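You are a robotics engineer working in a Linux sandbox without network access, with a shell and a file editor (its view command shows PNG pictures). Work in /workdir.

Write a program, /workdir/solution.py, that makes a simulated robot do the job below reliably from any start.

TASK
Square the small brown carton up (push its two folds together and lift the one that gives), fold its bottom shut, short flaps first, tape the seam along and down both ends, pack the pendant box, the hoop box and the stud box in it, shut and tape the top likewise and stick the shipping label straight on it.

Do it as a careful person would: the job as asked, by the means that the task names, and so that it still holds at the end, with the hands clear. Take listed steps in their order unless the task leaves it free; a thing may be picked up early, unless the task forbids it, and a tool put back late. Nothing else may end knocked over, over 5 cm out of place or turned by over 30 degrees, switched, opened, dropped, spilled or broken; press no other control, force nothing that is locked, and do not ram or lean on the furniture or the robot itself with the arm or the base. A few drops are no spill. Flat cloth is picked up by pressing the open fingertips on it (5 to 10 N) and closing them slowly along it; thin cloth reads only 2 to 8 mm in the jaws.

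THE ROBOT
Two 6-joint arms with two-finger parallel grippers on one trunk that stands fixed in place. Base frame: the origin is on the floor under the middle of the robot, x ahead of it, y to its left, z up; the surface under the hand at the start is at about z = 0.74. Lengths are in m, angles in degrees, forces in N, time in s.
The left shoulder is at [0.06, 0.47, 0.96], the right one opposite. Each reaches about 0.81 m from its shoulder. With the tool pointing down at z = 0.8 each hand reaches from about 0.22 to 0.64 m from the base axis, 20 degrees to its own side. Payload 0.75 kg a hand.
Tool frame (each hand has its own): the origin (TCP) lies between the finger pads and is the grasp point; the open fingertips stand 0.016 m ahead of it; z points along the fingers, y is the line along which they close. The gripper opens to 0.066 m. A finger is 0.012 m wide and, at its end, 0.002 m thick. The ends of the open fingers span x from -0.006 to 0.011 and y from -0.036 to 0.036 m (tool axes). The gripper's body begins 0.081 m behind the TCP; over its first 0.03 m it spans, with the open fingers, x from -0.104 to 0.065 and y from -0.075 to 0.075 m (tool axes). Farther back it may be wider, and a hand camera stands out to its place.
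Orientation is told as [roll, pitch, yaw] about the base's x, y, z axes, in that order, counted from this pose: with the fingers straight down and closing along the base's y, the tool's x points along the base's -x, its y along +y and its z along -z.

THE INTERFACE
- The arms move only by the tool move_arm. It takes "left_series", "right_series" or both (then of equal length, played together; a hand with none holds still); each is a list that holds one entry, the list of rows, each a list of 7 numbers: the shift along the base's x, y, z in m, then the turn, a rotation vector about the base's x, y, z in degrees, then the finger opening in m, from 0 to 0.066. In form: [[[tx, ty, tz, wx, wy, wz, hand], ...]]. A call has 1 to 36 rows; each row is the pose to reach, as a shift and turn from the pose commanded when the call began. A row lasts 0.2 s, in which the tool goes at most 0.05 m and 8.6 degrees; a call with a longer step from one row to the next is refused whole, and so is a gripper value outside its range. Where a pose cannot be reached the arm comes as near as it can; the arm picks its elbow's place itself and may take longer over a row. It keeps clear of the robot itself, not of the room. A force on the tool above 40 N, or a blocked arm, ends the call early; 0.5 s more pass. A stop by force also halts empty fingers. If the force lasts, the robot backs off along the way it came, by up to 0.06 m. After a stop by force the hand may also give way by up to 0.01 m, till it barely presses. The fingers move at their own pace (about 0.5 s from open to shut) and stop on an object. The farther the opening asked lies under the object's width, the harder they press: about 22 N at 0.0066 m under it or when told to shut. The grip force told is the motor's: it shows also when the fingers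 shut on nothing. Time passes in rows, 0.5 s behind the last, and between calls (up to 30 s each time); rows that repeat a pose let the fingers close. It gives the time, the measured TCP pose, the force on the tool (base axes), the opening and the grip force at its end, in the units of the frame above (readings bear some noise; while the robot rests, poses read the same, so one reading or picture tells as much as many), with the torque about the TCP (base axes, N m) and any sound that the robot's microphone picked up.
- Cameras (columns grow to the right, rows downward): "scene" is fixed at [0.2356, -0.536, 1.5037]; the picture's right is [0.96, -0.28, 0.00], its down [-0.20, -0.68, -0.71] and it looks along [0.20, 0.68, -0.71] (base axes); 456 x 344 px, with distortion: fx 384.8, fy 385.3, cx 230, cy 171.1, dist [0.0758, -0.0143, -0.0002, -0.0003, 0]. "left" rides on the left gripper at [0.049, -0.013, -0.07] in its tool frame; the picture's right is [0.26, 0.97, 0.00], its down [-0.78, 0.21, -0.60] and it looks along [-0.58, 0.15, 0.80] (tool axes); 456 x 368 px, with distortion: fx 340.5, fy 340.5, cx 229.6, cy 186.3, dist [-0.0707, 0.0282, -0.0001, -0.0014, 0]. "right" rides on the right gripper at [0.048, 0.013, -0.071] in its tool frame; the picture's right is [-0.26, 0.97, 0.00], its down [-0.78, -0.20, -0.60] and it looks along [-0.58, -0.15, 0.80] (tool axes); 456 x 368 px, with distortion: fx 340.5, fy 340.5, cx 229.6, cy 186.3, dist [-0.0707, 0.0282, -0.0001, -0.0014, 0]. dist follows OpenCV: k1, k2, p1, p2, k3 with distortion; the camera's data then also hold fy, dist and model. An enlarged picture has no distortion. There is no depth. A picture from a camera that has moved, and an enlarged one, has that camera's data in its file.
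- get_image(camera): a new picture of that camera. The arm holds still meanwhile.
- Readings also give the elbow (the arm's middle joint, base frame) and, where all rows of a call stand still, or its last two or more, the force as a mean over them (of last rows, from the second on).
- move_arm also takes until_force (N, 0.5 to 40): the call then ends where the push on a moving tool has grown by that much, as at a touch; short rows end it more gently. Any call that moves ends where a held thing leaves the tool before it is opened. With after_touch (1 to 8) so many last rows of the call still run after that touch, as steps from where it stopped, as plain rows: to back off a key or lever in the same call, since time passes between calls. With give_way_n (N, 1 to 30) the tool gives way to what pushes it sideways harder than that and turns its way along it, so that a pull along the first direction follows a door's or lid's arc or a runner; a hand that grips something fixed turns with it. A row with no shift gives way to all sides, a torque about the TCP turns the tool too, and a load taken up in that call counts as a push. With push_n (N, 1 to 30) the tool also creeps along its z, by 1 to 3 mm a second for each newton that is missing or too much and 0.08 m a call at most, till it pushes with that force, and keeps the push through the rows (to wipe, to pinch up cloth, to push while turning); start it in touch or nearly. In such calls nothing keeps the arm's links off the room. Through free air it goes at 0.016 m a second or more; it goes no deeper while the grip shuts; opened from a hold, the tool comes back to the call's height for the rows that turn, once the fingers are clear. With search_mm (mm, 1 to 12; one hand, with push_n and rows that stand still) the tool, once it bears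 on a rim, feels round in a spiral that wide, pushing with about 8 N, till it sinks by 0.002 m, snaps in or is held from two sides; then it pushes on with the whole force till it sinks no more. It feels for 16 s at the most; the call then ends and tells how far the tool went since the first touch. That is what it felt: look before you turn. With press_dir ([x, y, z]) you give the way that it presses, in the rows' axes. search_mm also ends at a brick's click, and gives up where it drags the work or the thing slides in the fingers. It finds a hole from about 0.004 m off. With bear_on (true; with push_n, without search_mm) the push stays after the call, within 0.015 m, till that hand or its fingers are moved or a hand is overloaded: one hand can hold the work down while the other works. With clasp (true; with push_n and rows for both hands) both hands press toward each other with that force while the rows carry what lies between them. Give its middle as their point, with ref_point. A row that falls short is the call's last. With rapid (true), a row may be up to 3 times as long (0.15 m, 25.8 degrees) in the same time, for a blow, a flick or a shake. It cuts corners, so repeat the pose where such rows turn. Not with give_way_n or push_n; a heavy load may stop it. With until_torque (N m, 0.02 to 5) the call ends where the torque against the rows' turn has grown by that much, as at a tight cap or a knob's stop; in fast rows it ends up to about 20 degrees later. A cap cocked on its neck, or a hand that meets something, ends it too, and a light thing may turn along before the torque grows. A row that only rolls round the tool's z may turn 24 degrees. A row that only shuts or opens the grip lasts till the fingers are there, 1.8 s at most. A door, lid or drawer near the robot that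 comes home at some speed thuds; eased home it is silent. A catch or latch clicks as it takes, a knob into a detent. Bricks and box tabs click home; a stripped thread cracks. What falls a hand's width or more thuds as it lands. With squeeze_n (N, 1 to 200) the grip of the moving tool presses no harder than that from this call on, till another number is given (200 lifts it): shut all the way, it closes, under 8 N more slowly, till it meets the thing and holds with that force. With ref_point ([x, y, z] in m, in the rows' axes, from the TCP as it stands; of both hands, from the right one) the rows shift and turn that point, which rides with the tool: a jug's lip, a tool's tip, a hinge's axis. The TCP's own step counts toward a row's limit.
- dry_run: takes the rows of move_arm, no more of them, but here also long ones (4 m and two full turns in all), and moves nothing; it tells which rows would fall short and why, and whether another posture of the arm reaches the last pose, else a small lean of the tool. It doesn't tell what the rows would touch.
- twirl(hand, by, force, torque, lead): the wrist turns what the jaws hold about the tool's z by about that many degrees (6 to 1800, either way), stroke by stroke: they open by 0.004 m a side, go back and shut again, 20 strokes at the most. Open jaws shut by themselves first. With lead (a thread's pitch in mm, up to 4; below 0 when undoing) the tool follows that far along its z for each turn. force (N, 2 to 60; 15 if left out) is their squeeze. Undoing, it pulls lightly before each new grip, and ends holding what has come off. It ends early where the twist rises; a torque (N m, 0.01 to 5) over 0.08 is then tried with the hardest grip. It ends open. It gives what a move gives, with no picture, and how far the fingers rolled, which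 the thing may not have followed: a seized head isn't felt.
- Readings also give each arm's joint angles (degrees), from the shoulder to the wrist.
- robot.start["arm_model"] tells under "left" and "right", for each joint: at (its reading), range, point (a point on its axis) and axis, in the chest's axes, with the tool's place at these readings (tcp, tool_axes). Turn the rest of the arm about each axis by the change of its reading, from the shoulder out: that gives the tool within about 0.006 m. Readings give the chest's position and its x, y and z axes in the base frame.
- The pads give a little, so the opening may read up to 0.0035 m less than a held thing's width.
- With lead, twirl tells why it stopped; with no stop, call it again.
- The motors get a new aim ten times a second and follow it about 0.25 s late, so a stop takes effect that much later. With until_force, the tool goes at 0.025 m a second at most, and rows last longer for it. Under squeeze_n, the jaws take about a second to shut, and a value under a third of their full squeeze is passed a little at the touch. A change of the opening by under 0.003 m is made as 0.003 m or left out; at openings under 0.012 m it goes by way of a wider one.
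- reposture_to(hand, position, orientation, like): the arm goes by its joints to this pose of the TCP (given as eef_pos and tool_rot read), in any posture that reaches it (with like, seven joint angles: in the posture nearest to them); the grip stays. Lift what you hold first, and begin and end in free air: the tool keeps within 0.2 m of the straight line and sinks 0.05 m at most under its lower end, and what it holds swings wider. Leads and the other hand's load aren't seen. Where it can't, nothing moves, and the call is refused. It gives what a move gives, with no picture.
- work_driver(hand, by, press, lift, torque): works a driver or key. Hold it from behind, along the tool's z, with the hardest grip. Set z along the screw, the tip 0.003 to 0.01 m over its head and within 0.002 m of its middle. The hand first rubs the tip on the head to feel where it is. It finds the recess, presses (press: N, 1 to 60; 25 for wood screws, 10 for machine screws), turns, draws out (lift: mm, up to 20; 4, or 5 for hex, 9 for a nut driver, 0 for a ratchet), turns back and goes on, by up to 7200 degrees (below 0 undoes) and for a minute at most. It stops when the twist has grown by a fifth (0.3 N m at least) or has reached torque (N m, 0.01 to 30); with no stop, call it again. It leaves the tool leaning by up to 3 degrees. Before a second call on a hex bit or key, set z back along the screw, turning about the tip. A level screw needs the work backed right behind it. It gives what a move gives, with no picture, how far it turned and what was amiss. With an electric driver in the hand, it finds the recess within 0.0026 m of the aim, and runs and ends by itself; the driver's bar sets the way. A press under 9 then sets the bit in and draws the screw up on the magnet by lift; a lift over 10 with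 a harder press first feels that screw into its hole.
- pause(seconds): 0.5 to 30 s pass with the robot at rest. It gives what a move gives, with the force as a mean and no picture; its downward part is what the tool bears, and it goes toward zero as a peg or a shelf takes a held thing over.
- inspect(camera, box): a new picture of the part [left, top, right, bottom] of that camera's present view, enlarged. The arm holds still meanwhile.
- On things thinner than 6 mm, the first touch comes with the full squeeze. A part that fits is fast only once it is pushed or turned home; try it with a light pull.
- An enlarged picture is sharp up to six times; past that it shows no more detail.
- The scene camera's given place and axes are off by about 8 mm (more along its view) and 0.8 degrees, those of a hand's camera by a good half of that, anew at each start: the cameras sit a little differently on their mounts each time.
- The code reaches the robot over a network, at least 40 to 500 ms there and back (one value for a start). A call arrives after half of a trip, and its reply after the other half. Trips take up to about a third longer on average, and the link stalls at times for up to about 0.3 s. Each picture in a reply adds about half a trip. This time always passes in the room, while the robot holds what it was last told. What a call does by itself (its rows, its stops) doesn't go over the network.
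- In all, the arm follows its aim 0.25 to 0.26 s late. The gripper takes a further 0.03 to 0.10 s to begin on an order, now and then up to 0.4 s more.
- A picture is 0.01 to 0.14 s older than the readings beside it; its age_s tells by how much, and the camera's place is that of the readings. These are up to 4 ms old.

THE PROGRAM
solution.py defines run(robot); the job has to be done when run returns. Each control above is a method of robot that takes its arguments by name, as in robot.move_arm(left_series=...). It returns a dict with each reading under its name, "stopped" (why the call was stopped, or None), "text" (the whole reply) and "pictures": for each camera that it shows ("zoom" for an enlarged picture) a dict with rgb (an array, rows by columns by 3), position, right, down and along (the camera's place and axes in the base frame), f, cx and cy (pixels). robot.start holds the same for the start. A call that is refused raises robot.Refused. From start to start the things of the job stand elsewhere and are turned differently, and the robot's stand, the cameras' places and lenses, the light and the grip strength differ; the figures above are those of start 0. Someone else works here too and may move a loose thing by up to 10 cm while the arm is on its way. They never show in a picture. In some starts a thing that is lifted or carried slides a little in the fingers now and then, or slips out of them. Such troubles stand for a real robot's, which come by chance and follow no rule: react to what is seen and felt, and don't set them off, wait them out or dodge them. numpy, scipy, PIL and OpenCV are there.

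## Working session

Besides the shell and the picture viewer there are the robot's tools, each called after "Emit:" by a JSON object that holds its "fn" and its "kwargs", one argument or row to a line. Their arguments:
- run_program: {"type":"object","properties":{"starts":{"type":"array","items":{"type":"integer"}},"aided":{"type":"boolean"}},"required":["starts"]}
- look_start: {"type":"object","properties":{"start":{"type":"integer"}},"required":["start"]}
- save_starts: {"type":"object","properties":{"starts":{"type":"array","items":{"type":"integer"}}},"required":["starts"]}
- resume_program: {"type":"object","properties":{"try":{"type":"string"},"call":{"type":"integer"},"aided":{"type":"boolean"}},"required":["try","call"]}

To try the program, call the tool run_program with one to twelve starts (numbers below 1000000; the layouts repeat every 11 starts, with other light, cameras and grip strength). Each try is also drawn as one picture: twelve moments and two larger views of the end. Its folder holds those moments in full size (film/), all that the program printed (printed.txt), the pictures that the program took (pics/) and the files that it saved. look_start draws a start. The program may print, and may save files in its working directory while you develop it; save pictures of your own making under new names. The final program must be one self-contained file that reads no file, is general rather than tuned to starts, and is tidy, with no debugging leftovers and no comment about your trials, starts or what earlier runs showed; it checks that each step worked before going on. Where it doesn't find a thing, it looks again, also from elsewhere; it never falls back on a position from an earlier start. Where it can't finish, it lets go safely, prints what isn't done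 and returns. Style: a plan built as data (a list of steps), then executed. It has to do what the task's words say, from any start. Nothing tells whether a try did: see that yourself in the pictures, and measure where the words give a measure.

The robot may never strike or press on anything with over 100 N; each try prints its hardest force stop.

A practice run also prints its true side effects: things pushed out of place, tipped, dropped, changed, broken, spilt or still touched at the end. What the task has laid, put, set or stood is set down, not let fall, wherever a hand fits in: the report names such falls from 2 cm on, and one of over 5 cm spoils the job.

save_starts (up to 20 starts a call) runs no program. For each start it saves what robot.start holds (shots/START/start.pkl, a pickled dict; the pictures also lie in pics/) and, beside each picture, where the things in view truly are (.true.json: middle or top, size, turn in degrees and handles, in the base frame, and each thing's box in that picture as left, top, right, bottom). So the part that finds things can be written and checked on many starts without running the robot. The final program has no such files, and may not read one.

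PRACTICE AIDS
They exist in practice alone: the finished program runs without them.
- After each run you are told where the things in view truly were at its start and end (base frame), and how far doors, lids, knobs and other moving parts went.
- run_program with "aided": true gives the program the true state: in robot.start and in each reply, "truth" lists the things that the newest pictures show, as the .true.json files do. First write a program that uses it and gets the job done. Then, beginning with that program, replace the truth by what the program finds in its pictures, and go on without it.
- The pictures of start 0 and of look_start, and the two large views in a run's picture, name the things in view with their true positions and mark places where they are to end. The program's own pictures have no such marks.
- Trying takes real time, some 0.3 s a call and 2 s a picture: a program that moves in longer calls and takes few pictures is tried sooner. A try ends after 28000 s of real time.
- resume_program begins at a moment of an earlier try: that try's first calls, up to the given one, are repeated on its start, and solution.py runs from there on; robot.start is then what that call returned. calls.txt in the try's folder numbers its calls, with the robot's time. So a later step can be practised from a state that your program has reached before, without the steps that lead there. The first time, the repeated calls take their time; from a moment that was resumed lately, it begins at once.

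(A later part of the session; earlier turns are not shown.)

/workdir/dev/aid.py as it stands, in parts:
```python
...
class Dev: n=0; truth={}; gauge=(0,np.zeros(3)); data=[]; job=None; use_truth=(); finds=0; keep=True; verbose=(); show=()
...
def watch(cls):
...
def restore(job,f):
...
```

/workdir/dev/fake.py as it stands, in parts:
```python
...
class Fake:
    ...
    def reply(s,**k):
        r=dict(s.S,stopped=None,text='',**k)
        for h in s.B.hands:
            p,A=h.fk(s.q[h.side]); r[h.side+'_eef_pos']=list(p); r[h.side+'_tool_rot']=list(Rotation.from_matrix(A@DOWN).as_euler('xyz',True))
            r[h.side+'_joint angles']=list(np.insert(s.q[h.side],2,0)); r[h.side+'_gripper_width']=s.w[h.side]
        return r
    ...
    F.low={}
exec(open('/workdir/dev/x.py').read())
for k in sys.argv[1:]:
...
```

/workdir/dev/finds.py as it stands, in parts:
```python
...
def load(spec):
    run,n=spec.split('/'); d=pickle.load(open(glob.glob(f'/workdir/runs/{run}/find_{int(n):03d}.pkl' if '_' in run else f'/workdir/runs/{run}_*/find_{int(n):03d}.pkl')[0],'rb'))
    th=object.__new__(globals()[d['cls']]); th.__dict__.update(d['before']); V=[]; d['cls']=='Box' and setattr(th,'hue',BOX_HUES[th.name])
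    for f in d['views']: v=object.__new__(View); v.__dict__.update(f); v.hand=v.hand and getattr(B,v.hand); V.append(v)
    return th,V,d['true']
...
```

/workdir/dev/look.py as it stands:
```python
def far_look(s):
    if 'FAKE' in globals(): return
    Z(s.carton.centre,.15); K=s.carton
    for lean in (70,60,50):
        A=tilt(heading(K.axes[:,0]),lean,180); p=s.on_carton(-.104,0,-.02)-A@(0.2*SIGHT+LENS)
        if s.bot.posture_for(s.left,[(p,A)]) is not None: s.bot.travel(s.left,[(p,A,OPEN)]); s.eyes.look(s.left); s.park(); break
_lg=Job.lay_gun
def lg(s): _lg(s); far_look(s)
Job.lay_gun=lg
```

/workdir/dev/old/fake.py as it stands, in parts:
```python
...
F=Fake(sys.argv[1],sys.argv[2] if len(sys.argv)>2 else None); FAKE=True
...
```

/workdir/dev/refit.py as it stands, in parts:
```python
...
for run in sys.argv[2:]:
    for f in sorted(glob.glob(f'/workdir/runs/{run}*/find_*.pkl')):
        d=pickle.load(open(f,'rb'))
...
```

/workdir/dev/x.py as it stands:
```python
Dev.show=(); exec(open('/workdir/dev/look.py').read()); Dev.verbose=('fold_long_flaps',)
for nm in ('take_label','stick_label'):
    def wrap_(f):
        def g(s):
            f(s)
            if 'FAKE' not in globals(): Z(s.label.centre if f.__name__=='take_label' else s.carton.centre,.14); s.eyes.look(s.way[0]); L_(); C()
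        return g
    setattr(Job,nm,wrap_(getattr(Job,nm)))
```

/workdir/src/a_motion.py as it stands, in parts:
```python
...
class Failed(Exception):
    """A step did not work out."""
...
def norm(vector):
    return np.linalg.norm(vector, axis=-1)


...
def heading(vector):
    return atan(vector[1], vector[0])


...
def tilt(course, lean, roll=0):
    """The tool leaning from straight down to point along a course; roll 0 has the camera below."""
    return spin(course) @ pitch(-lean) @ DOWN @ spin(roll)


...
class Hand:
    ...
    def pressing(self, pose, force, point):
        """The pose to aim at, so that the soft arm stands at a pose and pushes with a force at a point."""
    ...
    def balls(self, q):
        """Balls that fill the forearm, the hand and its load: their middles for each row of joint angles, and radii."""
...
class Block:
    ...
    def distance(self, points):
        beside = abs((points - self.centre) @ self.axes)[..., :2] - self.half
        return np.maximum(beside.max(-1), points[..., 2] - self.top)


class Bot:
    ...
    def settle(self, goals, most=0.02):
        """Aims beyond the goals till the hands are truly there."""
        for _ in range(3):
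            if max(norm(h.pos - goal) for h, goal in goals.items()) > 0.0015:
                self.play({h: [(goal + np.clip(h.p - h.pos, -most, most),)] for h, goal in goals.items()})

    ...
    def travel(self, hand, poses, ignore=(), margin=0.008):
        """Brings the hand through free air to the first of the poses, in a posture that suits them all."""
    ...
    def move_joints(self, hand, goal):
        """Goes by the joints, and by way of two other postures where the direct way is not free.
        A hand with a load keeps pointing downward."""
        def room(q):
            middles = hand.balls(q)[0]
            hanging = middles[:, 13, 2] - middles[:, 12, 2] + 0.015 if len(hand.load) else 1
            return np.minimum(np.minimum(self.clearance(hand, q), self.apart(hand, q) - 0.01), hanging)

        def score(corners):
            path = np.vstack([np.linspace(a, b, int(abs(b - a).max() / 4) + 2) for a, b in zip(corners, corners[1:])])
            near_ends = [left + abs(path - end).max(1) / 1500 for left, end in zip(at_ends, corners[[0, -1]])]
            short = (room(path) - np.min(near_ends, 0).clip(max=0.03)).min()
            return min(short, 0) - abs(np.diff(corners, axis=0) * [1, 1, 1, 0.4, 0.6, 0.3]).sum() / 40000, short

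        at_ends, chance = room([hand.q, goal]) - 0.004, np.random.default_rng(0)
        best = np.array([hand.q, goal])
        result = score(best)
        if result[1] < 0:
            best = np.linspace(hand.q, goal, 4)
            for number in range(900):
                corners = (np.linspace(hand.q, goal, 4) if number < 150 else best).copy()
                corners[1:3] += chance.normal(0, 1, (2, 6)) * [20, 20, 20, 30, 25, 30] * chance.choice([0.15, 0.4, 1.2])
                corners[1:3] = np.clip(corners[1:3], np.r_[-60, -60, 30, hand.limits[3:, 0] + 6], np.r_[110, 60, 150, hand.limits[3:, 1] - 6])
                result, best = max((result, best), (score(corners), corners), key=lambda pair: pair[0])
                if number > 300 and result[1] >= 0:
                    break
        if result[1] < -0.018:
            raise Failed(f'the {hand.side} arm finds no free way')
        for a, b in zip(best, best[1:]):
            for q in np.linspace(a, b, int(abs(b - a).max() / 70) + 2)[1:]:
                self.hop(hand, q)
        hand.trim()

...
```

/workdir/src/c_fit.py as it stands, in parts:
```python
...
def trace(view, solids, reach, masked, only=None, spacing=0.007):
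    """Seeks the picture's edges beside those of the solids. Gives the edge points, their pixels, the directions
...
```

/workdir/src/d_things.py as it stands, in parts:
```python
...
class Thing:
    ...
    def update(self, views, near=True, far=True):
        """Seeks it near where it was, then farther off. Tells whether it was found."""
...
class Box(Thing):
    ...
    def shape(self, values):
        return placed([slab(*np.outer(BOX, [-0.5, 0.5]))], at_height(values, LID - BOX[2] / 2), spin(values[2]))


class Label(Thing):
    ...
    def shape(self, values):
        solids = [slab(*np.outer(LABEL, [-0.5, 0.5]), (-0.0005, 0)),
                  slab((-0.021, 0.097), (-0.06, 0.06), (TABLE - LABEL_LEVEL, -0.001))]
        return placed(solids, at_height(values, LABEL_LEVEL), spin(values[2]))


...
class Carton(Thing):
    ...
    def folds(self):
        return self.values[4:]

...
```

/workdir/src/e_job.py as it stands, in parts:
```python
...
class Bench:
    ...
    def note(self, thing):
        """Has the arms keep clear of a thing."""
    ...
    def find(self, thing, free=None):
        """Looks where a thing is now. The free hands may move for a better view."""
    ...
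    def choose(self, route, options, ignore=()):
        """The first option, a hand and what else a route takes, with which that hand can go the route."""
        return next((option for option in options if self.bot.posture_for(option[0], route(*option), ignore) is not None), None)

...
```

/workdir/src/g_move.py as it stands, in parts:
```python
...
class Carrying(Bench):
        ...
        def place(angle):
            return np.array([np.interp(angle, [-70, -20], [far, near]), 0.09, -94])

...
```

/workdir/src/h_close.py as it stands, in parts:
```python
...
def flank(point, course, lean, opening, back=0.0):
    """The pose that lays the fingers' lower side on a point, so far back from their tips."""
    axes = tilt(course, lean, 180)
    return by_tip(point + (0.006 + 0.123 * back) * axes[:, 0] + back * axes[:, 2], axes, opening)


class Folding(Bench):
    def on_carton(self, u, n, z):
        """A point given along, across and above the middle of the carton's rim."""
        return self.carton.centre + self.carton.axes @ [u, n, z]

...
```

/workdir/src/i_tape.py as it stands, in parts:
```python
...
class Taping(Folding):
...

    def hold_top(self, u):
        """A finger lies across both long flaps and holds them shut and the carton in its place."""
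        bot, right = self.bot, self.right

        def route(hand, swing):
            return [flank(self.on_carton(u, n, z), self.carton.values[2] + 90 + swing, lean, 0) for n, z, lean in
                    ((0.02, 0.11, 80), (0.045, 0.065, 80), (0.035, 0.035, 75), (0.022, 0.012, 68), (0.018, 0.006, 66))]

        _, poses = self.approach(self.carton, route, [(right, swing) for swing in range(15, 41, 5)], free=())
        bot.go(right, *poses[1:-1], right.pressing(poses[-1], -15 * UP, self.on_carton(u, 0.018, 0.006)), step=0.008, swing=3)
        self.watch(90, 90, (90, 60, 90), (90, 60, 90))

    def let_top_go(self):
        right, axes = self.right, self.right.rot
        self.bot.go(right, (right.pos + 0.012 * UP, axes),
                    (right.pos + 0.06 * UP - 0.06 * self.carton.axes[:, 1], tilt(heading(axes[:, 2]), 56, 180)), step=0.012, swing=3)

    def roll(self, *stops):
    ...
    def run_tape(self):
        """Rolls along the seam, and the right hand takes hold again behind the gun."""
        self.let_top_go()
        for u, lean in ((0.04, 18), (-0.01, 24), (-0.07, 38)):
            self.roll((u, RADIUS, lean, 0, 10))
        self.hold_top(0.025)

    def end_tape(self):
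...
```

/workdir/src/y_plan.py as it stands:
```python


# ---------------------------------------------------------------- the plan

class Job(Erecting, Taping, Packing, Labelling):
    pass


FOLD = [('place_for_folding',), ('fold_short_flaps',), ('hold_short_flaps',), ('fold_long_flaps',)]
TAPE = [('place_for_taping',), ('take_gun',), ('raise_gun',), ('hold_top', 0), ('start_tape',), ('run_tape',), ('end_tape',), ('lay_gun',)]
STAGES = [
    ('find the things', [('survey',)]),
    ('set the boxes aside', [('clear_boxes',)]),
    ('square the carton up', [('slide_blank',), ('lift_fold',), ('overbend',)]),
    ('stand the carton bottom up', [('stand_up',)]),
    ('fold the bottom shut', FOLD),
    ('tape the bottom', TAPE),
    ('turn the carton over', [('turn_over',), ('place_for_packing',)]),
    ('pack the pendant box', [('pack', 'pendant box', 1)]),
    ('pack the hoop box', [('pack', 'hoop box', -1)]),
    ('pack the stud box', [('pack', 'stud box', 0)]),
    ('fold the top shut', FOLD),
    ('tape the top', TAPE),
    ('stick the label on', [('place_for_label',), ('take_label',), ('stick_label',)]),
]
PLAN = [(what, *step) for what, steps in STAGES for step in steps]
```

Emit:
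{"fn": "resume_program", "kwargs": {
  "try": "089_start16",
  "call": 652,
  "aided": true
}}

```text
start 16: the program ran to its end; ended at 1090 s after 141 calls; force stops 0; side effects: tape gun is still touched; order carton right top is still touched; picture: runs/090_start16/film.png
truly, at the start (base frame, m): pendant box middle [0.284, -0.09, 0.757], turned -120.0 degrees; small brown carton inside top [0.28, 0.275, 0.818], turned -90.0 degrees; hoop box middle [0.411, -0.108, 0.757], turned -144.0 degrees; stud box middle [0.503, 0.13, 0.757], turned 129.0 degrees; shipping label middle [0.513, -0.05, 0.815], turned -90.0 degrees; small brown carton left top flap middle [0.4, 0.3, 0.748], turned to 0.0 degrees (shut 90.0, open 0.0); small brown carton front top flap middle [0.404, 0.275, 0.742], turned to 0.0 degrees (shut 90.0, open 0.0); small brown carton left wall middle [0.32, 0.3, 0.748], turned to 2.0 degrees (shut 90.0, open 0.0); small brown carton left bottom flap middle [0.24, 0.3, 0.748], turned to 0.0 degrees (shut 90.0, open 0.0); small brown carton back top flap middle [0.404, 0.125, 0.751], turned to 0.0 degrees (shut 90.0, open 0.0); red tape gun middle [0.354, 0.504, 0.769], turned 10.0 degrees; small brown carton back wall middle [0.32, 0.125, 0.751], turned to 178.0 degrees (shut 90.0, open 0.0); small brown carton right top flap middle [0.4, 0.1, 0.744], turned to -0.0 degrees (shut 90.0, open 0.0); small brown carton right wall middle [0.32, 0.1, 0.744], turned to 2.0 degrees (shut 90.0, open 0.0); small brown carton back bottom flap middle [0.236, 0.125, 0.751], turned to 0.0 degrees (shut 90.0, open 0.0); leaflet middle [0.689, 0.28, 0.873], turned -90.0 degrees
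truly, at the end (base frame, m): small brown carton middle [0.482, 0.136, 0.787], turned -110.0 degrees; hoop box middle [0.453, 0.222, 0.764], turned 161.0 degrees; shipping label middle [0.513, -0.05, 0.815], turned -90.0 degrees; red tape gun middle [0.461, 0.272, 0.898], turned -108.0 degrees; small brown carton right wall middle [0.375, 0.066, 0.787], turned to 89.8 degrees (shut 90.0, open 0.0); small brown carton right top flap middle [0.388, 0.102, 0.832], turned to 86.4 degrees (shut 90.0, open 0.0); small brown carton front top flap middle [0.474, 0.139, 0.87], turned to 13.1 degrees (shut 90.0, open 0.0); small brown carton left wall middle [0.445, 0.258, 0.787], turned to 89.8 degrees (shut 90.0, open 0.0); small brown carton left top flap middle [0.433, 0.226, 0.812], turned to 117.2 degrees (shut 90.0, open 0.0); label feeder middle [0.551, -0.05, 0.777], turned -90.0 degrees; small brown carton back top flap middle [0.362, 0.179, 0.861], turned to 42.4 degrees (shut 90.0, open 0.0); small brown carton back wall middle [0.338, 0.188, 0.787], turned to 90.2 degrees (shut 90.0, open 0.0); leaflet middle [0.689, 0.28, 0.873], turned -90.0 degrees; black fan pendant middle [0.455, -0.315, 0.77], turned -90.0 degrees; gold fan pendant middle [0.491, -0.315, 0.77], turned -90.0 degrees; copper fan pendant middle [0.527, -0.315, 0.77], turned -90.0 degrees
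truly, parts that move: small brown carton left top flap turns from 90 (shut) to 0 (open) degrees: 0 at the start, 0 to 117.2 on the way, 117.2 at the end; small brown carton front top flap turns from 90 (shut) to 0 (open) degrees: 0 at the start, -1.8 to 67.1 on the way, 13.1 at the end; small brown carton left wall turns from 90 (shut) to 0 (open) degrees: 2 at the start, 2 to 89.8 on the way, 89.8 at the end; small brown carton left bottom flap turns from 90 (shut) to 0 (open) degrees: 0 at the start, 0 to 89.7 on the way, 89.7 at the end; small brown carton back top flap turns from 90 (shut) to 0 (open) degrees: 0 at the start, -1.4 to 90.3 on the way, 42.4 at the end; small brown carton back wall turns from 90 (shut) to 0 (open) degrees: 178 at the start, 90.2 to 178 on the way, 90.2 at the end; small brown carton right top flap turns from 90 (shut) to 0 (open) degrees: -0 at the start, -0 to 96.7 on the way, 86.4 at the end; small brown carton right wall turns from 90 (shut) to 0 (open) degrees: 2 at the start, 2 to 89.8 on the way, 89.8 at the end
 [0.391 0.105 0.787] yaw -103 phi 90 bt:90 ft:19 lt:90 rB:90 rt:90
 701 fold_l:96 l [0.443 0.138 0.898] lag [ 3 -1  7] F [10 -6  2] w 0.0657 | c [0.391 0.105 0.787] yaw -103 phi 90 bt:90 ft:38 lt:90 rB:90 rt:90
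 703 fold_l:96 l [0.426 0.139 0.885] lag [ 3 -4 11] F [ 8 -5  3] w 0.0657 | c [0.391 0.105 0.787] yaw -103 phi 90 bt:90 ft:58 lt:90 rB:90 rt:90
 705 fold_l:96 l [0.426 0.139 0.874] lag [11 -7 20] F [ 7 -4 14] w 0.0657 | c [0.391 0.105 0.787] yaw -103 phi 90 bt:90 ft:67 lt:90 rB:90 rt:90
 707 fold_l:97 l [0.443 0.132 0.95 ] lag [-3 -4  1] F [-1 -1 -5] w 0.0657 | c [0.391 0.105 0.787] yaw -103 phi 90 bt:90 ft:34 lt:90 rB:90 rt:90
 709 fold_l:98 r [0.349 0.068 0.923] lag [-3  4  1] F [ 1 -1 -4] w 0.0000 | c [0.389 0.103 0.787] yaw -103 phi 90 bt:50 ft:34 lt:87 rB:90 rt:87
 711 fold_l:99 r [0.287 0.082 0.954] lag [-7  4  2] F [ 1  2 -4] w 0.0000 | c [0.389 0.103 0.787] yaw -103 phi 90 bt:50 ft:34 lt:87 rB:90 rt:87
  f50 carton s q0.70 [0.39  0.102] [-103, 90, 88, 87, 49, 35] err [1, 0, 0, 0, 1, 0, 0, 0] 0s
  fold 2: 50 true 50
  fold 3: 35 true nan
== 26 ('fold_long_flaps',) done: call 718 t 964
== 27 ('place_for_taping',) done: call 719 t 965
  f51 tape g s q0.47 [0.393 0.522] [18] err [1, -1, 1] 2s
   taken, grip 22 roller [-419   35  -41] err [-7 11  4] [4 0 2] th -30 age 0
== 28 ('take_gun',) done: call 735 t 988
   sight grip [-0.082 -0.026 -0.002] tau 50 roller [128   6  -6] err [ 3 -9 -4] [-3 -1 -1] th 9 age 0
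   sight grip [-0.08  -0.027 -0.002] tau 53 roller [130   6  -7] err [-5  4 -3] [ 0  1 -1] th 9 age 0
== 29 ('raise_gun',) done: call 743 t 1000
  f52 carton sr q0.69 [0.39  0.103] [-103, 91, 88, 87, 50, 35] err [1, 0, 0, 0, 2, 0, 0, 1] 1s
  f53 carton s q0.48 [0.383 0.101] [-102, 89, 90, 90, 90, 89] err [-5, -1, 1, -1, 0, 0, 0, 56] 0s
  fold 2: 90 true 90
  fold 3: 82 true 33
== 30 ('hold_top', 0) done: call 755 t 1020
   # 758 heard: rip
== 31 ('start_tape',) done: call 763 t 1033
   # 767 heard: snap
  f54 carton sr q0.29 [0.433 0.054] [-110, 88, 90, 90, 89, 82] err [36, -112, -7, -2, 5, 4, 54, 50] 2s
  f55 carton sr q0.29 [0.445 0.06 ] [-100, 89, 90, 90, 90, 85] err [48, -106, 3, -2, 5, 4, 54, 53] 1s
  f56 carton s q0.32 [0.447 0.035] [-96, 89, 90, 90, 89, 88] err [50, -132, 8, -1, 5, 4, 54, 56] 0s
  fold 2: 82 true 35
  fold 3: 82 true 32
== 32 ('run_tape',) done: call 779 t 1062
STOP ('end_tape',) Failed('the tape does not stick to the wall') i_tape.py:144 i_tape.py:124
  c [0.408 0.159 0.787] yaw -111 phi 90 bt:42 ft:13 lt:117 rt:86
```

```bash
cd /workdir; ls runs/090*/pics | grep png | tr '\n' ' '; ls runs/090*/; python3 dev/finds.py 090_start16/50 090_start16/52 090_start16/53 090_start16/54 090_start16/56
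```

```text
719_scene.png 722_zoom.png 723_left.png 724_right.png 733_zoom.png 734_right.png 742_scene.png 744_scene.png 745_zoom.png 746_right.png 748_scene.png 750_scene.png 752_scene.png 754_scene.png 756_scene.png 757_zoom.png 758_right.png 760_scene.png 762_scene.png 764_scene.png 766_scene.png 768_scene.png 770_scene.png 772_scene.png 774_scene.png 776_scene.png 778_scene.png 783_zoom.png 790_zoom.png 800_left.png 807_left.png 808_zoom.png 817_zoom.png 818_right.png 821_zoom.png 838_zoom.png 839_right.png 841_zoom.png 842_right.png 846_zoom.png 861_scene.png calls.txt
data.pkl
film
film.png
find_046.pkl
find_047.pkl
find_048.pkl
find_049.pkl
find_050.pkl
find_051.pkl
find_052.pkl
find_053.pkl
find_054.pkl
find_055.pkl
find_056.pkl
gun_741.pkl
gun_741.png
gun_742.pkl
gun_742.png
mark_25_911.00_0.4448_-0.0468.pkl
mark_26_963.60_0.2421_-0.4681.pkl
mark_27_964.80_0.2420_-0.4682.pkl
mark_28_988.40_0.3717_-0.4687.pkl
mark_29_1000.10_0.3720_-0.4688.pkl
mark_30_1019.90_0.3729_0.0993.pkl
mark_31_1033.10_0.3680_0.0994.pkl
mark_32_1062.40_0.4179_0.0299.pkl
pics
printed.txt
solution.py
090_start16/50 carton True q0.70 [   0.39     0.102 -102.842   90.151   87.831   87.179   49.218   34.597] err [ 1. -0.  0. -0.  1.  0. -0.  0.] true scores [0.7] 0.4s
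090_start16/52 carton True q0.69 [   0.39     0.103 -102.897   90.681   88.329   87.072   49.8     34.556] err [1. 0. 0. 0. 2. 0. 0. 1.] true scores [0.63, 0.67] 0.6s
090_start16/53 carton True q0.48 [   0.383    0.101 -102.029   88.947   90.      90.      90.441   89.022] err [-5. -1.  1. -1.  0.  0.  0. 56.] true scores [0.65] 0.3s
090_start16/54 carton True q0.29 [   0.433    0.054 -110.2     88.106   90.046   89.993   89.355   81.986] err [  36. -112.   -7.   -2.    5.    4.   54.   50.] true scores [0.56, 0.08] 2.0s
090_start16/56 carton True q0.60 [   0.396    0.166 -102.635   87.525   90.      89.997   89.863   92.299] err [-1. -1.  1. -3.  5.  4. 55. 60.] true scores [0.6] 1.2s
```

View /workdir/pics/m.png

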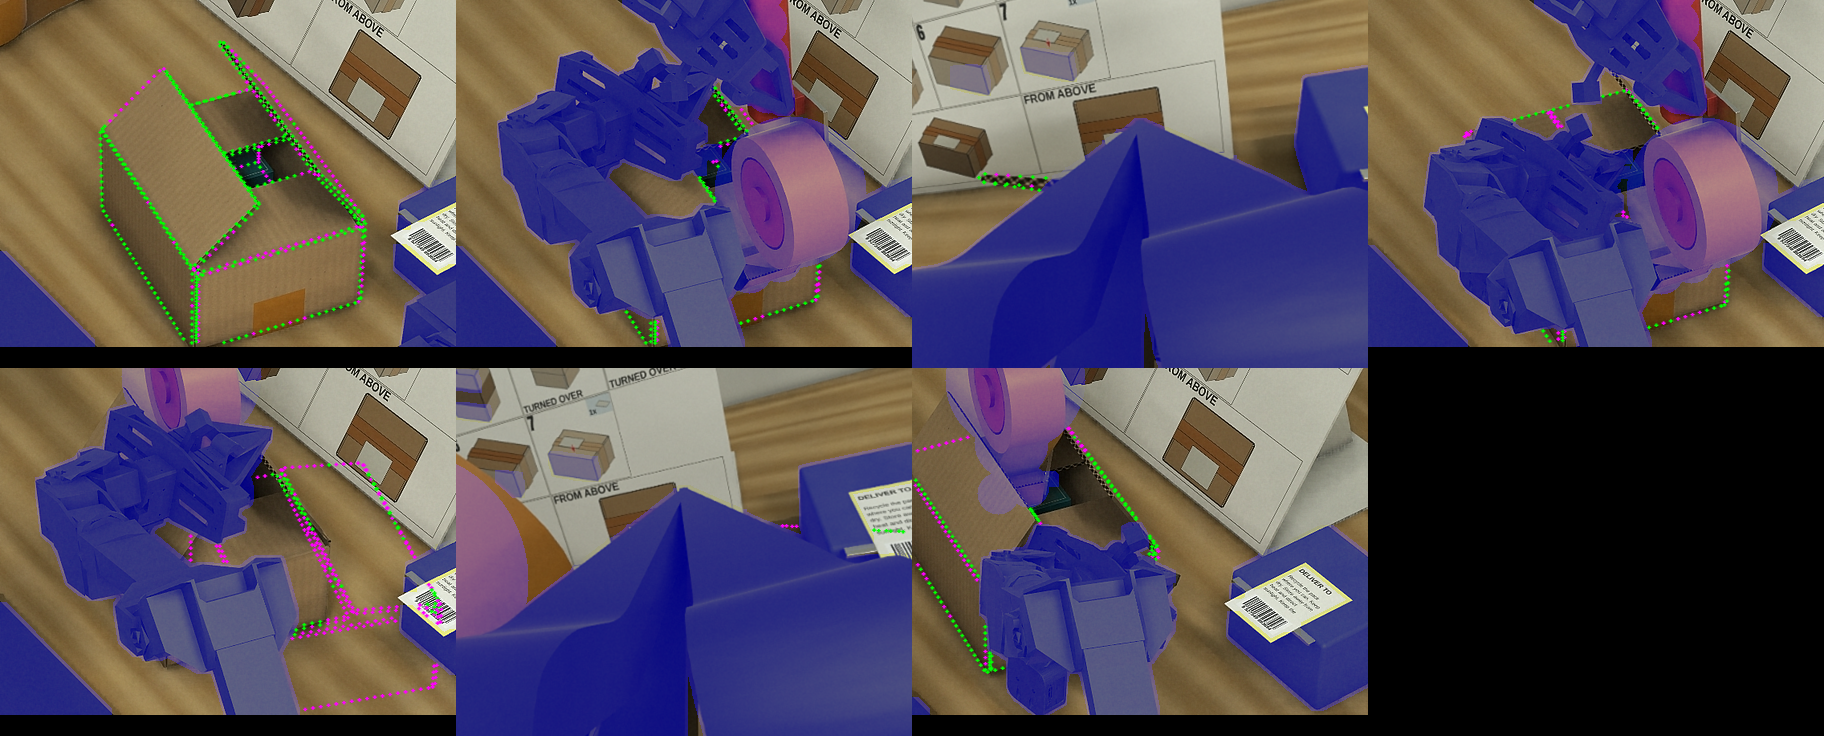

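```bash
cd /workdir; grep -l "fold 3" runs/08*/printed.txt runs/07*/printed.txt | while read f; do echo $f; grep -B1 -A1 "fold 2" $f | cut -c1-130 | head -12; done; cat > /tmp/t.py <<'E'
__name__='x'; exec(open('/workdir/dev/finds.py').read())
for spec in sys.argv[1:]:
    th,V,tv=load(spec); th.update(V,far=False); print(spec,th.values,tv)
    for k in (2,3):
        out=[]
        for a in range(20,95,5):
            v=th.values.copy(); v[4+k]=a; S=th.shape(v); out.append(sum((trace(view,S,.0025,True,[4+k])[4]-.3).sum() for view in V))
        print(k,np.round(out,1))
E
python3 /tmp/t.py 090_start16/53
```

```text
runs/080_start16/printed.txt
  f29 carton s q0.35 [0.382 0.082] [-107, 89, 90, 90, 76, 74] err [-12, -16, -6, -1, 0, 0, -14, -16] 0s
  fold 2: 78 true 90
  fold 3: 75 true 90
runs/081_start16/printed.txt
  f29 carton s q0.59 [0.395 0.101] [-100, 91, 90, 90, 91, 90] err [1, 4, 1, 2, 0, 0, 2, 0] 0s
  fold 2: 90 true 90
  fold 3: 88 true 90
runs/082_start16/printed.txt
  f29 carton s q0.66 [0.397 0.102] [-101, 92, 90, 90, 91, 90] err [1, 4, 1, 2, 0, 0, 1, -1] 0s
  fold 2: 90 true 90
  fold 3: 88 true 90
--
  f31 carton sr q0.63 [0.395 0.1  ] [-101, 89, 90, 90, 93, 93] err [0, 2, 0, 0, 0, 0, 3, 3] 1s
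  fold 2: 90 true 90
  fold 3: 68 true 90
runs/076_start16/printed.txt
  f24 carton sr q0.66 [0.389 0.103] [-105, 90, 94, 93, 34, -2] err [0, -1, -1, 1, 0, 0, 1, -1] 1s
  fold 2: 35 true 33
 310 fold_l:87 l [0.411 0.102 1.02 ] lag [-1 -3 -1] F [ 0  0 -4] w 0.0660 | c [0.388 0.104 0.861] yaw -104 phi 89 fB:34 lB:87 rB:8
--
  f26 carton s q0.69 [0.39  0.098] [-101, 90, 89, 88, 50, 38] err [1, 0, 0, 1, 1, 1, -2, -9223372036854775808] 0s
  fold 2: 52 true 52
  fold 3: 38 true nan
runs/077_start16/printed.txt
  f24 carton sr q0.65 [0.39  0.104] [-104, 88, 94, 93, 34, -2] err [-1, -1, -1, 0, 0, 0, 1, -1] 1s
  fold 2: 35 true 32
  f25 carton sr q0.63 [0.392 0.102] [-103, 89, 90, 92, 89, -2] err [1, 2, -1, 1, 0, 2, -2, -1] 1s
--
  f26 carton s q0.64 [0.391 0.099] [-101, 89, 90, 88, 51, 38] err [1, -1, 0, 1, 1, 0, -1, -9223372036854775808] 0s
  fold 2: 52 true 52
  fold 3: 32 true nan
runs/079_start16/printed.txt
  f29 carton sr q0.33 [0.386 0.1  ] [-100, 90, 90, 90, 75, 75] err [-2, 1, 1, 0, 0, 0, -13, -15] 1s
  fold 2: 72 true 88
  fold 3: 82 true 90
090_start16/53 [   0.383    0.101 -102.029   88.947   90.      90.      90.441   89.022] [   0.388    0.102 -102.784   90.2     90.      90.      90.3     33.   ]
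2 [-9.1 -9.1 -6.5 -6.3 -5.3 -5.8 -4.3 -3.3 -3.1 -2.8 -2.  -2.1 -2.3 -1.9  2.5]
3 [ 9.   9.4 15.5  5.4  3.6  2.2  1.5  4.3  5.   2.   3.3  4.   6.5  6.2  7. ]
```

```bash
cd /workdir; python3 /tmp/t.py 081_start16/29 082_start16/29 082_start16/31 080_start16/29 079_start16/29 090_start16/52 2>&1 | cut -c1-200
```

```text
081_start16/29 [   0.396    0.103 -100.007   92.212   90.      90.261   91.803   90.498] [   0.394    0.097 -101.061   89.8     90.      90.      89.6     90.3  ]
2 [-4.5 -1.   1.9  0.9 -4.5 -3.6 -3.8 -4.  -1.5 -0.1  0.7 -0.3  1.2 10.9 18. ]
3 [-0.  -0.1  1.2  6.5  3.1 -1.1 -0.8  1.3  1.8 -0.8  0.1  2.3  4.5  9.2 18.5]
082_start16/29 [   0.397    0.103 -100.452   92.235   90.      90.221   91.238   90.062] [   0.395    0.098 -101.345   89.8     90.      90.      89.7     90.3  ]
2 [-2.6 -3.   3.7  5.9 -1.5 -5.  -5.3 -4.4 -3.  -1.5  0.1 -0.   1.7 13.6 23.7]
3 [ 2.   0.7  1.   3.6  0.1 -0.3 -3.5 -2.6 -0.6 -2.6 -2.7 -0.7  2.8  9.4 20.1]
082_start16/31 [   0.395    0.1   -100.943   89.489   89.953   90.284   93.359   92.932] [   0.395    0.098 -101.199   89.8        nan   89.8     90.1     90.1  ]
2 [-2.5 -2.2 -2.1 -1.2  1.5  2.5  0.2  2.2 -1.7 -0.6 -1.6 -0.2  0.6  5.3 10.2]
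3 [-4.8  2.1 16.4  8.3  4.3  6.3 11.2 10.5 14.9 34.5 41.2 26.  26.5 31.6 37. ]
080_start16/29 [   0.389    0.09  -102.71    91.832   90.      89.992   77.758   82.426] [   0.394    0.098 -100.934   89.7     90.      90.      89.5     90.3  ]
2 [-7.  -5.  -4.5 -6.6  4.2  5.4  7.1  6.4  7.   4.3  8.  14.7 21.1 15.1 -1.8]
3 [-3.2  1.6  6.6  1.6  0.5 -1.   0.3  1.5  1.1 -3.  -4.3 -2.5 15.3 11.4  5.6]
079_start16/29 [   0.386    0.1   -100.364   89.513   90.076   89.987   75.207   74.944] [   0.388    0.099 -101.226   89.8     90.      90.      88.1     90.3  ]
2 [-6.9 -7.  -8.7 -8.1 -6.4 -4.9 -4.2 -1.5  4.1  4.   7.5  9.3  3.1  2.5  0.3]
3 [ -5.9 -14.4  -0.2  -3.7  -5.8  -4.2   2.4   1.9  -5.3  -1.6   0.6   2.6   3.1  12.5  12.4]
090_start16/52 [   0.39     0.103 -102.897   90.681   88.329   87.072   49.8     34.556] [   0.389    0.103 -102.952   90.2     86.7     87.      49.5     33.8  ]
2 [-1.9 -1.9 -2.2 -3.  -3.6  4.3  7.   6.3  4.7  5.1  3.   3.5  3.5  0.3 -2. ]
3 [-1.  -0.2  8.3 21.2  5.4 -1.  -2.  -0.8  1.7 -0.2  0.1 -0.3  3.6  0.4  0.7]
```

```bash
cd /workdir; python3 - <<'E'
s=open('src/i_tape.py').read()
a=s.index("    def hold_top(self, u):"); b=s.index("    def let_top_go(self):")
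s=s[:a]+'''    def press_top(self, u, stops):
        """The right finger comes down on the top through stops (across, up and lean) and bears on it beside the seam."""
        bot, right = self.bot, self.right

        def route(hand, swing):
            return [flank(self.on_carton(u, n, z), self.carton.values[2] + 90 + swing, lean, 0) for n, z, lean in (*stops, (0.018, 0.006, 66))]

        poses = route(*self.choose(route, [(right, swing) for swing in range(15, 41, 5)], ['carton']) or (right, 40))
        bot.travel(right, poses, ['carton'])
        bot.fly(right, poses[1], step=0.015)
        bot.settle({right: right.p})
        bot.go(right, *poses[2:-1], right.pressing(poses[-1], -15 * UP, self.on_carton(u, 0.018, 0.006)), step=0.008, swing=3)
        self.watch(90, 90, (90, 25, 90), (90, 25, 90))

    def hold_top(self):
        """A finger lies across both long flaps and holds them shut and the carton in its place."""
        for reach in (0, 0.008, 0.014):
            self.find(self.carton, ())
            self.press_top(0, [(0.03, 0.11, 80), (0.056 + reach, 0.088, 80), (0.056 + reach, 0.064, 80), (0.04 + reach, 0.035, 75), (0.026, 0.012, 68)])
            if self.carton.folds[2:].min() > 60:
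                return
            self.let_top_go(0.1)
            self.carton.values[6:] = 50, 35
        raise Failed('the long flaps do not stay under the finger')

'''+s[b:]
s=s.replace('''    def let_top_go(self):
        right, axes = self.right, self.right.rot
        self.bot.go(right, (right.pos + 0.012 * UP, axes),
                    (right.pos + 0.06 * UP - 0.06 * self.carton.axes[:, 1], tilt(heading(axes[:, 2]), 56, 180)), step=0.012, swing=3)
''','''    def let_top_go(self, up=0.06):
        right, axes = self.right, self.right.rot
        self.bot.go(right, (right.pos + (up - 0.048) * UP, axes),
                    (right.pos + up * UP - 0.06 * self.carton.axes[:, 1], tilt(heading(axes[:, 2]), 56, 180)), step=0.012, swing=3)
''')
s=s.replace("        self.hold_top(0.025)\n","        self.press_top(0.025, [(0, 0.06, 66), (0.018, 0.025, 66)])\n")
open('src/i_tape.py','w').write(s)
s=open('src/y_plan.py').read().replace("('hold_top', 0)","('hold_top',)"); open('src/y_plan.py','w').write(s)
E
python3 dev/fake.py 5
```

```text
-- 5 edge 0.180 tip [ 0.468 -0.05 ] leaflet 0.62 display 0.44
   stand_up {'both:32 l tape gun': 4}
   fold_short_flaps {'fold_short_flaps:40 l tape gun': 0}
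   turn_over {'both:32 l tape gun': -4}
   place_for_packing {'both:32 l tape gun': 2}
   ! jump right [ 19.   0. 142.  18.  16. -29.] [ 26.   3. 139.  -0.  16.   1.]
   place_for_folding {'both:32 l tape gun': 2}
   start_tape {'roll:123 arms 17-7': 3}
   run_tape {'let_top_go:118 r stand': -12}
   end_tape {'let_top_go:118 r stand': -11}
   label 0 right (-90, 0, -1) carton [   0.395    0.105 -102.   ]
   calls 556 rows 1720 pics 114 29s
```

Emit:
{"fn": "resume_program", "kwargs": {
  "try": "090_start16",
  "call": 743,
  "aided": true
}}

```text
start 16: the program ran to its end; ended at 1004 s after 3 calls; force stops 0; side effects: tape gun is still touched; picture: runs/091_start16/film.png
truly, at the start (base frame, m): pendant box middle [0.284, -0.09, 0.757], turned -120.0 degrees; small brown carton inside top [0.28, 0.275, 0.818], turned -90.0 degrees; hoop box middle [0.411, -0.108, 0.757], turned -144.0 degrees; stud box middle [0.503, 0.13, 0.757], turned 129.0 degrees; shipping label middle [0.513, -0.05, 0.815], turned -90.0 degrees; small brown carton left top flap middle [0.4, 0.3, 0.748], turned to 0.0 degrees (shut 90.0, open 0.0); small brown carton front top flap middle [0.404, 0.275, 0.742], turned to 0.0 degrees (shut 90.0, open 0.0); small brown carton left wall middle [0.32, 0.3, 0.748], turned to 2.0 degrees (shut 90.0, open 0.0); small brown carton left bottom flap middle [0.24, 0.3, 0.748], turned to 0.0 degrees (shut 90.0, open 0.0); small brown carton back top flap middle [0.404, 0.125, 0.751], turned to 0.0 degrees (shut 90.0, open 0.0); red tape gun middle [0.354, 0.504, 0.769], turned 10.0 degrees; small brown carton back wall middle [0.32, 0.125, 0.751], turned to 178.0 degrees (shut 90.0, open 0.0); small brown carton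 right top flap middle [0.4, 0.1, 0.744], turned to -0.0 degrees (shut 90.0, open 0.0); small brown carton right wall middle [0.32, 0.1, 0.744], turned to 2.0 degrees (shut 90.0, open 0.0); small brown carton back bottom flap middle [0.236, 0.125, 0.751], turned to 0.0 degrees (shut 90.0, open 0.0); leaflet middle [0.689, 0.28, 0.873], turned -90.0 degrees
truly, at the end (base frame, m): small brown carton middle [0.466, 0.089, 0.787], turned -102.0 degrees; pendant box middle [0.398, 0.033, 0.764], turned 172.0 degrees; hoop box middle [0.425, 0.171, 0.764], turned 170.0 degrees; shipping label middle [0.513, -0.05, 0.815], turned -90.0 degrees; red tape gun middle [0.364, -0.049, 0.977], turned -93.0 degrees; small brown carton right top flap middle [0.378, 0.043, 0.831], turned to 87.0 degrees (shut 90.0, open 0.0); small brown carton front top flap middle [0.446, 0.094, 0.865], turned to 33.8 degrees (shut 90.0, open 0.0); small brown carton back top flap middle [0.345, 0.115, 0.858], turned to 49.5 degrees (shut 90.0, open 0.0); small brown carton right wall middle [0.37, 0.006, 0.787], turned to 89.8 degrees (shut 90.0, open 0.0); small brown carton left top flap middle [0.405, 0.168, 0.831], turned to 86.7 degrees (shut 90.0, open 0.0); small brown carton back wall middle [0.316, 0.121, 0.787], turned to 90.2 degrees (shut 90.0, open 0.0); small brown carton right bottom flap middle [0.378, 0.043, 0.745], turned to 89.7 degrees (shut 90.0, open 0.0); label feeder middle [0.551, -0.05, 0.777], turned -90.0 degrees; small brown carton back bottom flap middle [0.353, 0.113, 0.742], turned to 90.0 degrees (shut 90.0, open 0.0); small brown carton left wall middle [0.413, 0.205, 0.787], turned to 89.8 degrees (shut 90.0, open 0.0); hook bar middle [0.447, -0.52, 0.748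], turned -90.0 degrees
truly, parts that move: small brown carton left top flap turns from 90 (shut) to 0 (open) degrees: 0 at the start, 0 to 93.2 on the way, 86.7 at the end; small brown carton front top flap turns from 90 (shut) to 0 (open) degrees: 0 at the start, -1.8 to 67.1 on the way, 33.8 at the end; small brown carton left wall turns from 90 (shut) to 0 (open) degrees: 2 at the start, 2 to 89.8 on the way, 89.8 at the end; small brown carton left bottom flap turns from 90 (shut) to 0 (open) degrees: 0 at the start, 0 to 89.7 on the way, 89.7 at the end; small brown carton back top flap turns from 90 (shut) to 0 (open) degrees: 0 at the start, -1.4 to 90.3 on the way, 49.5 at the end; small brown carton back wall turns from 90 (shut) to 0 (open) degrees: 178 at the start, 90.2 to 178 on the way, 90.2 at the end; small brown carton right top flap turns from 90 (shut) to 0 (open) degrees: -0 at the start, -0 to 93.2 on the way, 87 at the end; small brown carton right wall turns from 90 (shut) to 0 (open) degrees: 2 at the start, 2 to 89.8 on the way, 89.8 at the end
resumed 090_start16/mark_29_10 0.06
  f52 carton s q0.72 [0.39  0.102] [-103, 90, 88, 87, 49, 34] err [1, 0, 0, 0, 1, 0, 0, 0] 0s
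STOP ('hold_top',) Failed('the right arm finds no free way') i_tape.py:109 i_tape.py:99 <string>:191 a_motion.py:369 <string>:92 a_motion.py:398
  c [0.389 0.102 0.787] yaw -103 phi 90 bB:90 bt:50 fB:90 ft:34 lt:87 rB:90 rt:87
```

```bash
cd /workdir; cat dev/fakes.py; cat > dev/off.py <<'E'
"""off.py: exec, then J=at_mark(run,k) gives a job on the ideal robot in the state of a mark"""
src_=open('/workdir/dev/fake.py').read(); exec(src_[:src_.index("exec(open('/workdir/dev/x.py')")])
def at_mark(run,k):
    global F
    d=glob.glob(f'/workdir/runs/{run}*')[0]; F=Fake(int(d.split('start')[-1])%11); J=Dev.job=Job(F); restore(J,glob.glob(f'{d}/mark_{k:02d}_*')[0])
    for h in J.hands: h.sag=np.zeros(6); h.way=np.zeros(6); h.offset=np.zeros(6); F.q[h.side]=h.q; F.w[h.side]=h.w; h.command=F.cmd[h.side]=h.fk(h.q)
    J.bot.last=F.reply(); return J
def detail(bot,h,q):
    m,r=h.balls(q); o=bot.hands[h is bot.left]; om,orr=o.balls(o.q); D=norm(m[0][:,None]-om[0])-r[:,None]-orr
    return {**{n:(round(1000*d.min()),int(d.argmin())) for n,b in bot.blocks.items() for d in [b.distance(m[0])-r] if d.min()<.03},'other':(round(1000*D.min()),*map(int,np.unravel_index(D.argmin(),D.shape)))}
E
cat > /tmp/t.py <<'E'
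exec(open('/workdir/dev/off.py').read())
J=at_mark('090',29); B=J.bot; R=J.right
mj0=Bot.move_joints
def mj1(s,h,g):
    print('goal',h.q.round(),g.round(),detail(s,h,g)); t=time.time()
    for q in np.linspace(h.q,g,12): print(q.round(),detail(s,h,q))
    mj0(s,h,g); print(time.time()-t)
Bot.move_joints=mj1
J.hold_top()
E
python3 /tmp/t.py 2>&1 | tail -20
```

```text
Carton.read_fold=lambda *a:None
Job.holds_gun=lambda s:True
_h=Job.hold_short_flaps
def h_(s): _h(s); s.carton.values=s.carton.values+np.r_[-.005,float(os.environ.get('DY',-.04)),2,0,0,0,0,0]
Job.hold_short_flaps=h_

_r=Job.roll
def r_(s,*a): _r(s,*a); s.bot.heard+='rip snap'; s.aside=0
Job.roll=r_
_tl=Job.take_label
def tl(s): _tl(s); print('   label',round(s.label.values[2]),s.way[0].side,s.way[1:],'carton',s.carton.values[:3])
Job.take_label=tl
goal [  0. -40. 135.   0.  75.   0.] [ 75.  54.  56. -88.  65. -72.] {'carton': (4, 10), 'other': (25, 7, 14)}
[  0. -40. 135.   0.  75.   0.] {'other': (310, 7, 14)}
[  7. -31. 128.  -8.  74.  -7.] {'other': (296, 7, 14)}
[ 14. -23. 121. -16.  73. -13.] {'display': (26, 10), 'other': (277, 7, 14)}
[ 20. -14. 114. -24.  72. -20.] {'display': (15, 10), 'other': (237, 10, 14)}
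[ 27.  -6. 106. -32.  72. -26.] {'display': (6, 0), 'other': (186, 10, 14)}
[ 34.   3.  99. -40.  71. -33.] {'display': (-7, 0), 'other': (131, 10, 14)}
[ 41.  11.  92. -48.  70. -39.] {'other': (73, 10, 14)}
[ 47.  20.  85. -56.  69. -46.] {'other': (17, 10, 14)}
[ 54.  28.  78. -64.  68. -52.] {'other': (-23, 10, 14)}
[ 61.  37.  71. -72.  67. -59.] {'other': (-46, 12, 19)}
[ 68.  46.  63. -80.  66. -66.] {'carton': (-9, 10), 'other': (-26, 7, 14)}
[ 75.  54.  56. -88.  65. -72.] {'carton': (4, 10), 'other': (25, 7, 14)}
0.6399731636047363
```

```bash
cd /workdir; python3 - <<'E'
s=open('src/a_motion.py').read()
a=s.index("        at_ends, chance = room("); b=s.index("        for a, b in zip(best, best[1:]):")
s=s[:a]+'''        def search(count):
            line = corners = np.linspace(hand.q, goal, count + 2)
            result = score(line)
            for number in range(900):
                trial = (line if number < 150 else corners).copy()
                trial[1:-1] += chance.normal(0, 1, (count, 6)) * [20, 20, 20, 30, 25, 30] * chance.choice([0.15, 0.4, 1.2])
                trial[1:-1] = np.clip(trial[1:-1], np.r_[-60, -60, 30, hand.limits[3:, 0] + 6], np.r_[110, 60, 150, hand.limits[3:, 1] - 6])
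                result, corners = max((result, corners), (score(trial), trial), key=lambda pair: pair[0])
                if number > 300 and result[1] >= 0:
                    break
            return result, corners

        at_ends, chance = room([hand.q, goal]) - 0.004, np.random.default_rng(0)
        best = np.array([hand.q, goal])
        result = score(best)
        for attempt in range(14):
            if result[1] >= -0.001 * attempt:
                break
            result, best = max((result, best), search(2 + attempt % 2), key=lambda pair: pair[0])
        if result[1] < -0.018:
            raise Failed(f'the {hand.side} arm finds no free way')
'''+s[b:]
s=s.replace("and by way of two other postures where","and by way of other postures where")
open('src/a_motion.py','w').write(s)
E
cat > /tmp/t.py <<'E'
exec(open('/workdir/dev/off.py').read())
for k in range(6):
    J=at_mark('090',29); B=J.bot; R=J.right
    J.carton.values[:2]+=np.random.default_rng(k).normal(0,.003,2); J.note(J.carton)
    t=time.time(); F.low={}; n=F.calls
    try: J.hold_top()
    except Failed as e: print(e)
    print(F.calls-n,'%.1f'%(time.time()-t),F.low)
E
python3 /tmp/t.py 2>&1 | tail -20
```

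```text
7 0.7 {}
7 0.8 {}
7 0.7 {}
5 0.7 {}
7 0.7 {}
7 0.7 {}
```

Emit:
{"fn": "resume_program", "kwargs": {
  "try": "090_start16",
  "call": 743,
  "aided": true
}}

```text
start 16: the program ran to its end; ended at 1044 s after 31 calls; force stops 3, the hardest at 48 N; side effects: tape gun is still touched; tape gun does not stay where it was left; picture: runs/092_start16/film.png
truly, at the start (base frame, m): pendant box middle [0.284, -0.09, 0.757], turned -120.0 degrees; small brown carton inside top [0.28, 0.275, 0.818], turned -90.0 degrees; hoop box middle [0.411, -0.108, 0.757], turned -144.0 degrees; stud box middle [0.503, 0.13, 0.757], turned 129.0 degrees; shipping label middle [0.513, -0.05, 0.815], turned -90.0 degrees; small brown carton left top flap middle [0.4, 0.3, 0.748], turned to 0.0 degrees (shut 90.0, open 0.0); small brown carton front top flap middle [0.404, 0.275, 0.742], turned to 0.0 degrees (shut 90.0, open 0.0); small brown carton left wall middle [0.32, 0.3, 0.748], turned to 2.0 degrees (shut 90.0, open 0.0); small brown carton left bottom flap middle [0.24, 0.3, 0.748], turned to 0.0 degrees (shut 90.0, open 0.0); small brown carton back top flap middle [0.404, 0.125, 0.751], turned to 0.0 degrees (shut 90.0, open 0.0); red tape gun middle [0.354, 0.504, 0.769], turned 10.0 degrees; small brown carton back wall middle [0.32, 0.125, 0.751], turned to 178.0 degrees (shut 90.0, open 0.0); small brown carton right top flap middle [0.4, 0.1, 0.744], turned to -0.0 degrees (shut 90.0, open 0.0); small brown carton right wall middle [0.32, 0.1, 0.744], turned to 2.0 degrees (shut 90.0, open 0.0); small brown carton back bottom flap middle [0.236, 0.125, 0.751], turned to 0.0 degrees (shut 90.0, open 0.0); leaflet middle [0.689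, 0.28, 0.873], turned -90.0 degrees
truly, at the end (base frame, m): small brown carton middle [0.503, 0.093, 0.787], turned -100.0 degrees; hoop box middle [0.459, 0.173, 0.764], turned 171.0 degrees; stud box middle [0.445, 0.103, 0.764], turned -10.0 degrees; shipping label middle [0.513, -0.05, 0.815], turned -90.0 degrees; small brown carton front top flap middle [0.482, 0.097, 0.865], turned to 33.7 degrees (shut 90.0, open 0.0); red tape gun middle [0.361, -0.046, 0.966], turned -98.0 degrees; small brown carton back top flap middle [0.38, 0.115, 0.858], turned to 49.5 degrees (shut 90.0, open 0.0); small brown carton right top flap middle [0.416, 0.044, 0.831], turned to 87.0 degrees (shut 90.0, open 0.0); small brown carton left top flap middle [0.439, 0.169, 0.831], turned to 86.7 degrees (shut 90.0, open 0.0); small brown carton right wall middle [0.409, 0.006, 0.787], turned to 89.8 degrees (shut 90.0, open 0.0); small brown carton front bottom flap middle [0.466, 0.1, 0.742], turned to 90.0 degrees (shut 90.0, open 0.0); small brown carton back wall middle [0.352, 0.12, 0.787], turned to 90.2 degrees (shut 90.0, open 0.0); small brown carton left bottom flap middle [0.439, 0.169, 0.745], turned to 89.7 degrees (shut 90.0, open 0.0); label feeder middle [0.551, -0.05, 0.777], turned -90.0 degrees; leaflet middle [0.689, 0.28, 0.873], turned -90.0 degrees; black fan pendant middle [0.455, -0.315, 0.77], turned -90.0 degrees
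truly, parts that move: small brown carton left top flap turns from 90 (shut) to 0 (open) degrees: 0 at the start, 0 to 88.5 on the way, 86.7 at the end; small brown carton front top flap turns from 90 (shut) to 0 (open) degrees: 0 at the start, 0 to 33.8 on the way, 33.7 at the end; small brown carton left wall turns from 90 (shut) to 0 (open) degrees: 2 at the start, 2 to 2 on the way, 2 at the end; small brown carton left bottom flap turns from 90 (shut) to 0 (open) degrees: 0 at the start, 0 to 89.7 on the way, 89.7 at the end; small brown carton back top flap turns from 90 (shut) to 0 (open) degrees: 0 at the start, 0 to 72.9 on the way, 49.5 at the end; small brown carton back wall turns from 90 (shut) to 0 (open) degrees: 178 at the start, 90.2 to 178 on the way, 90.2 at the end; small brown carton right top flap turns from 90 (shut) to 0 (open) degrees: -0 at the start, -0 to 88.6 on the way, 87 at the end; small brown carton right wall turns from 90 (shut) to 0 (open) degrees: 2 at the start, 2 to 89.8 on the way, 89.8 at the end
resumed 090_start16/mark_29_10 0.06
  f52 carton s q0.72 [0.39  0.103] [-103, 91, 88, 88, 49, 35] err [1, 0, 0, 0, 1, 1, 0, 1] 0s
   # 753 stopped in row 17 (right hand): the force on the tool passed its limit at 48 N (the readings are from after the stop); the command
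  f53 carton s q0.61 [0.397 0.104] [-101, 89, 90, 90, 90, 90] err [-2, 1, 2, -1, 3, 3, 35, 56] 0s
  fold 2: 52 true 55
  fold 3: 32 true 34
   # 755 right hand out of reach, approached as far as the arm can: row 7 (row 7: the arm would meet the other arm; short by 0.009 m and 2.
  f54 carton s q0.73 [0.399 0.103] [-102, 90, 89, 90, 50, 34] err [1, 1, 0, 0, 2, 3, 0, 0] 0s
   # 762 stopped in row 15 (right hand): the force on the tool passed its limit at 43 N (the readings are from after the stop); the command
  f55 carton s q0.40 [0.448 0.055] [-93, 92, 90, 90, 90, 89] err [39, -49, 8, 1, 2, 2, 21, 55] 0s
  fold 2: 80 true 69
  fold 3: 40 true 34
   # 764 right hand out of reach, approached as far as the arm can: row 4 (row 4: the arm would meet the other arm; short by 0.004 m and 0.
  f56 carton s q0.71 [0.41  0.105] [-101, 91, 89, 90, 49, 33] err [1, 0, 0, 1, 2, 3, 0, -1] 0s
   # 771 stopped in row 16 (right hand): the force on the tool passed its limit at 42 N (the readings are from after the stop); the command
  f57 carton s q0.39 [0.439 0.063] [-98, 90, 90, 90, 90, 92] err [14, -40, 3, 0, 2, 2, 28, 58] 0s
  fold 2: 25 true 62
  fold 3: 35 true 34
   # 773 right hand out of reach, approached as far as the arm can: row 2 (row 2: the arm would meet the other arm; short by 0.008 m and 0.
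STOP ('hold_top',) Failed('the long flaps do not stay under the finger') i_tape.py:114
  c [0.426 0.103 0.787] yaw -101 phi 90 bt:50 ft:34 lt:87 rt:87
```

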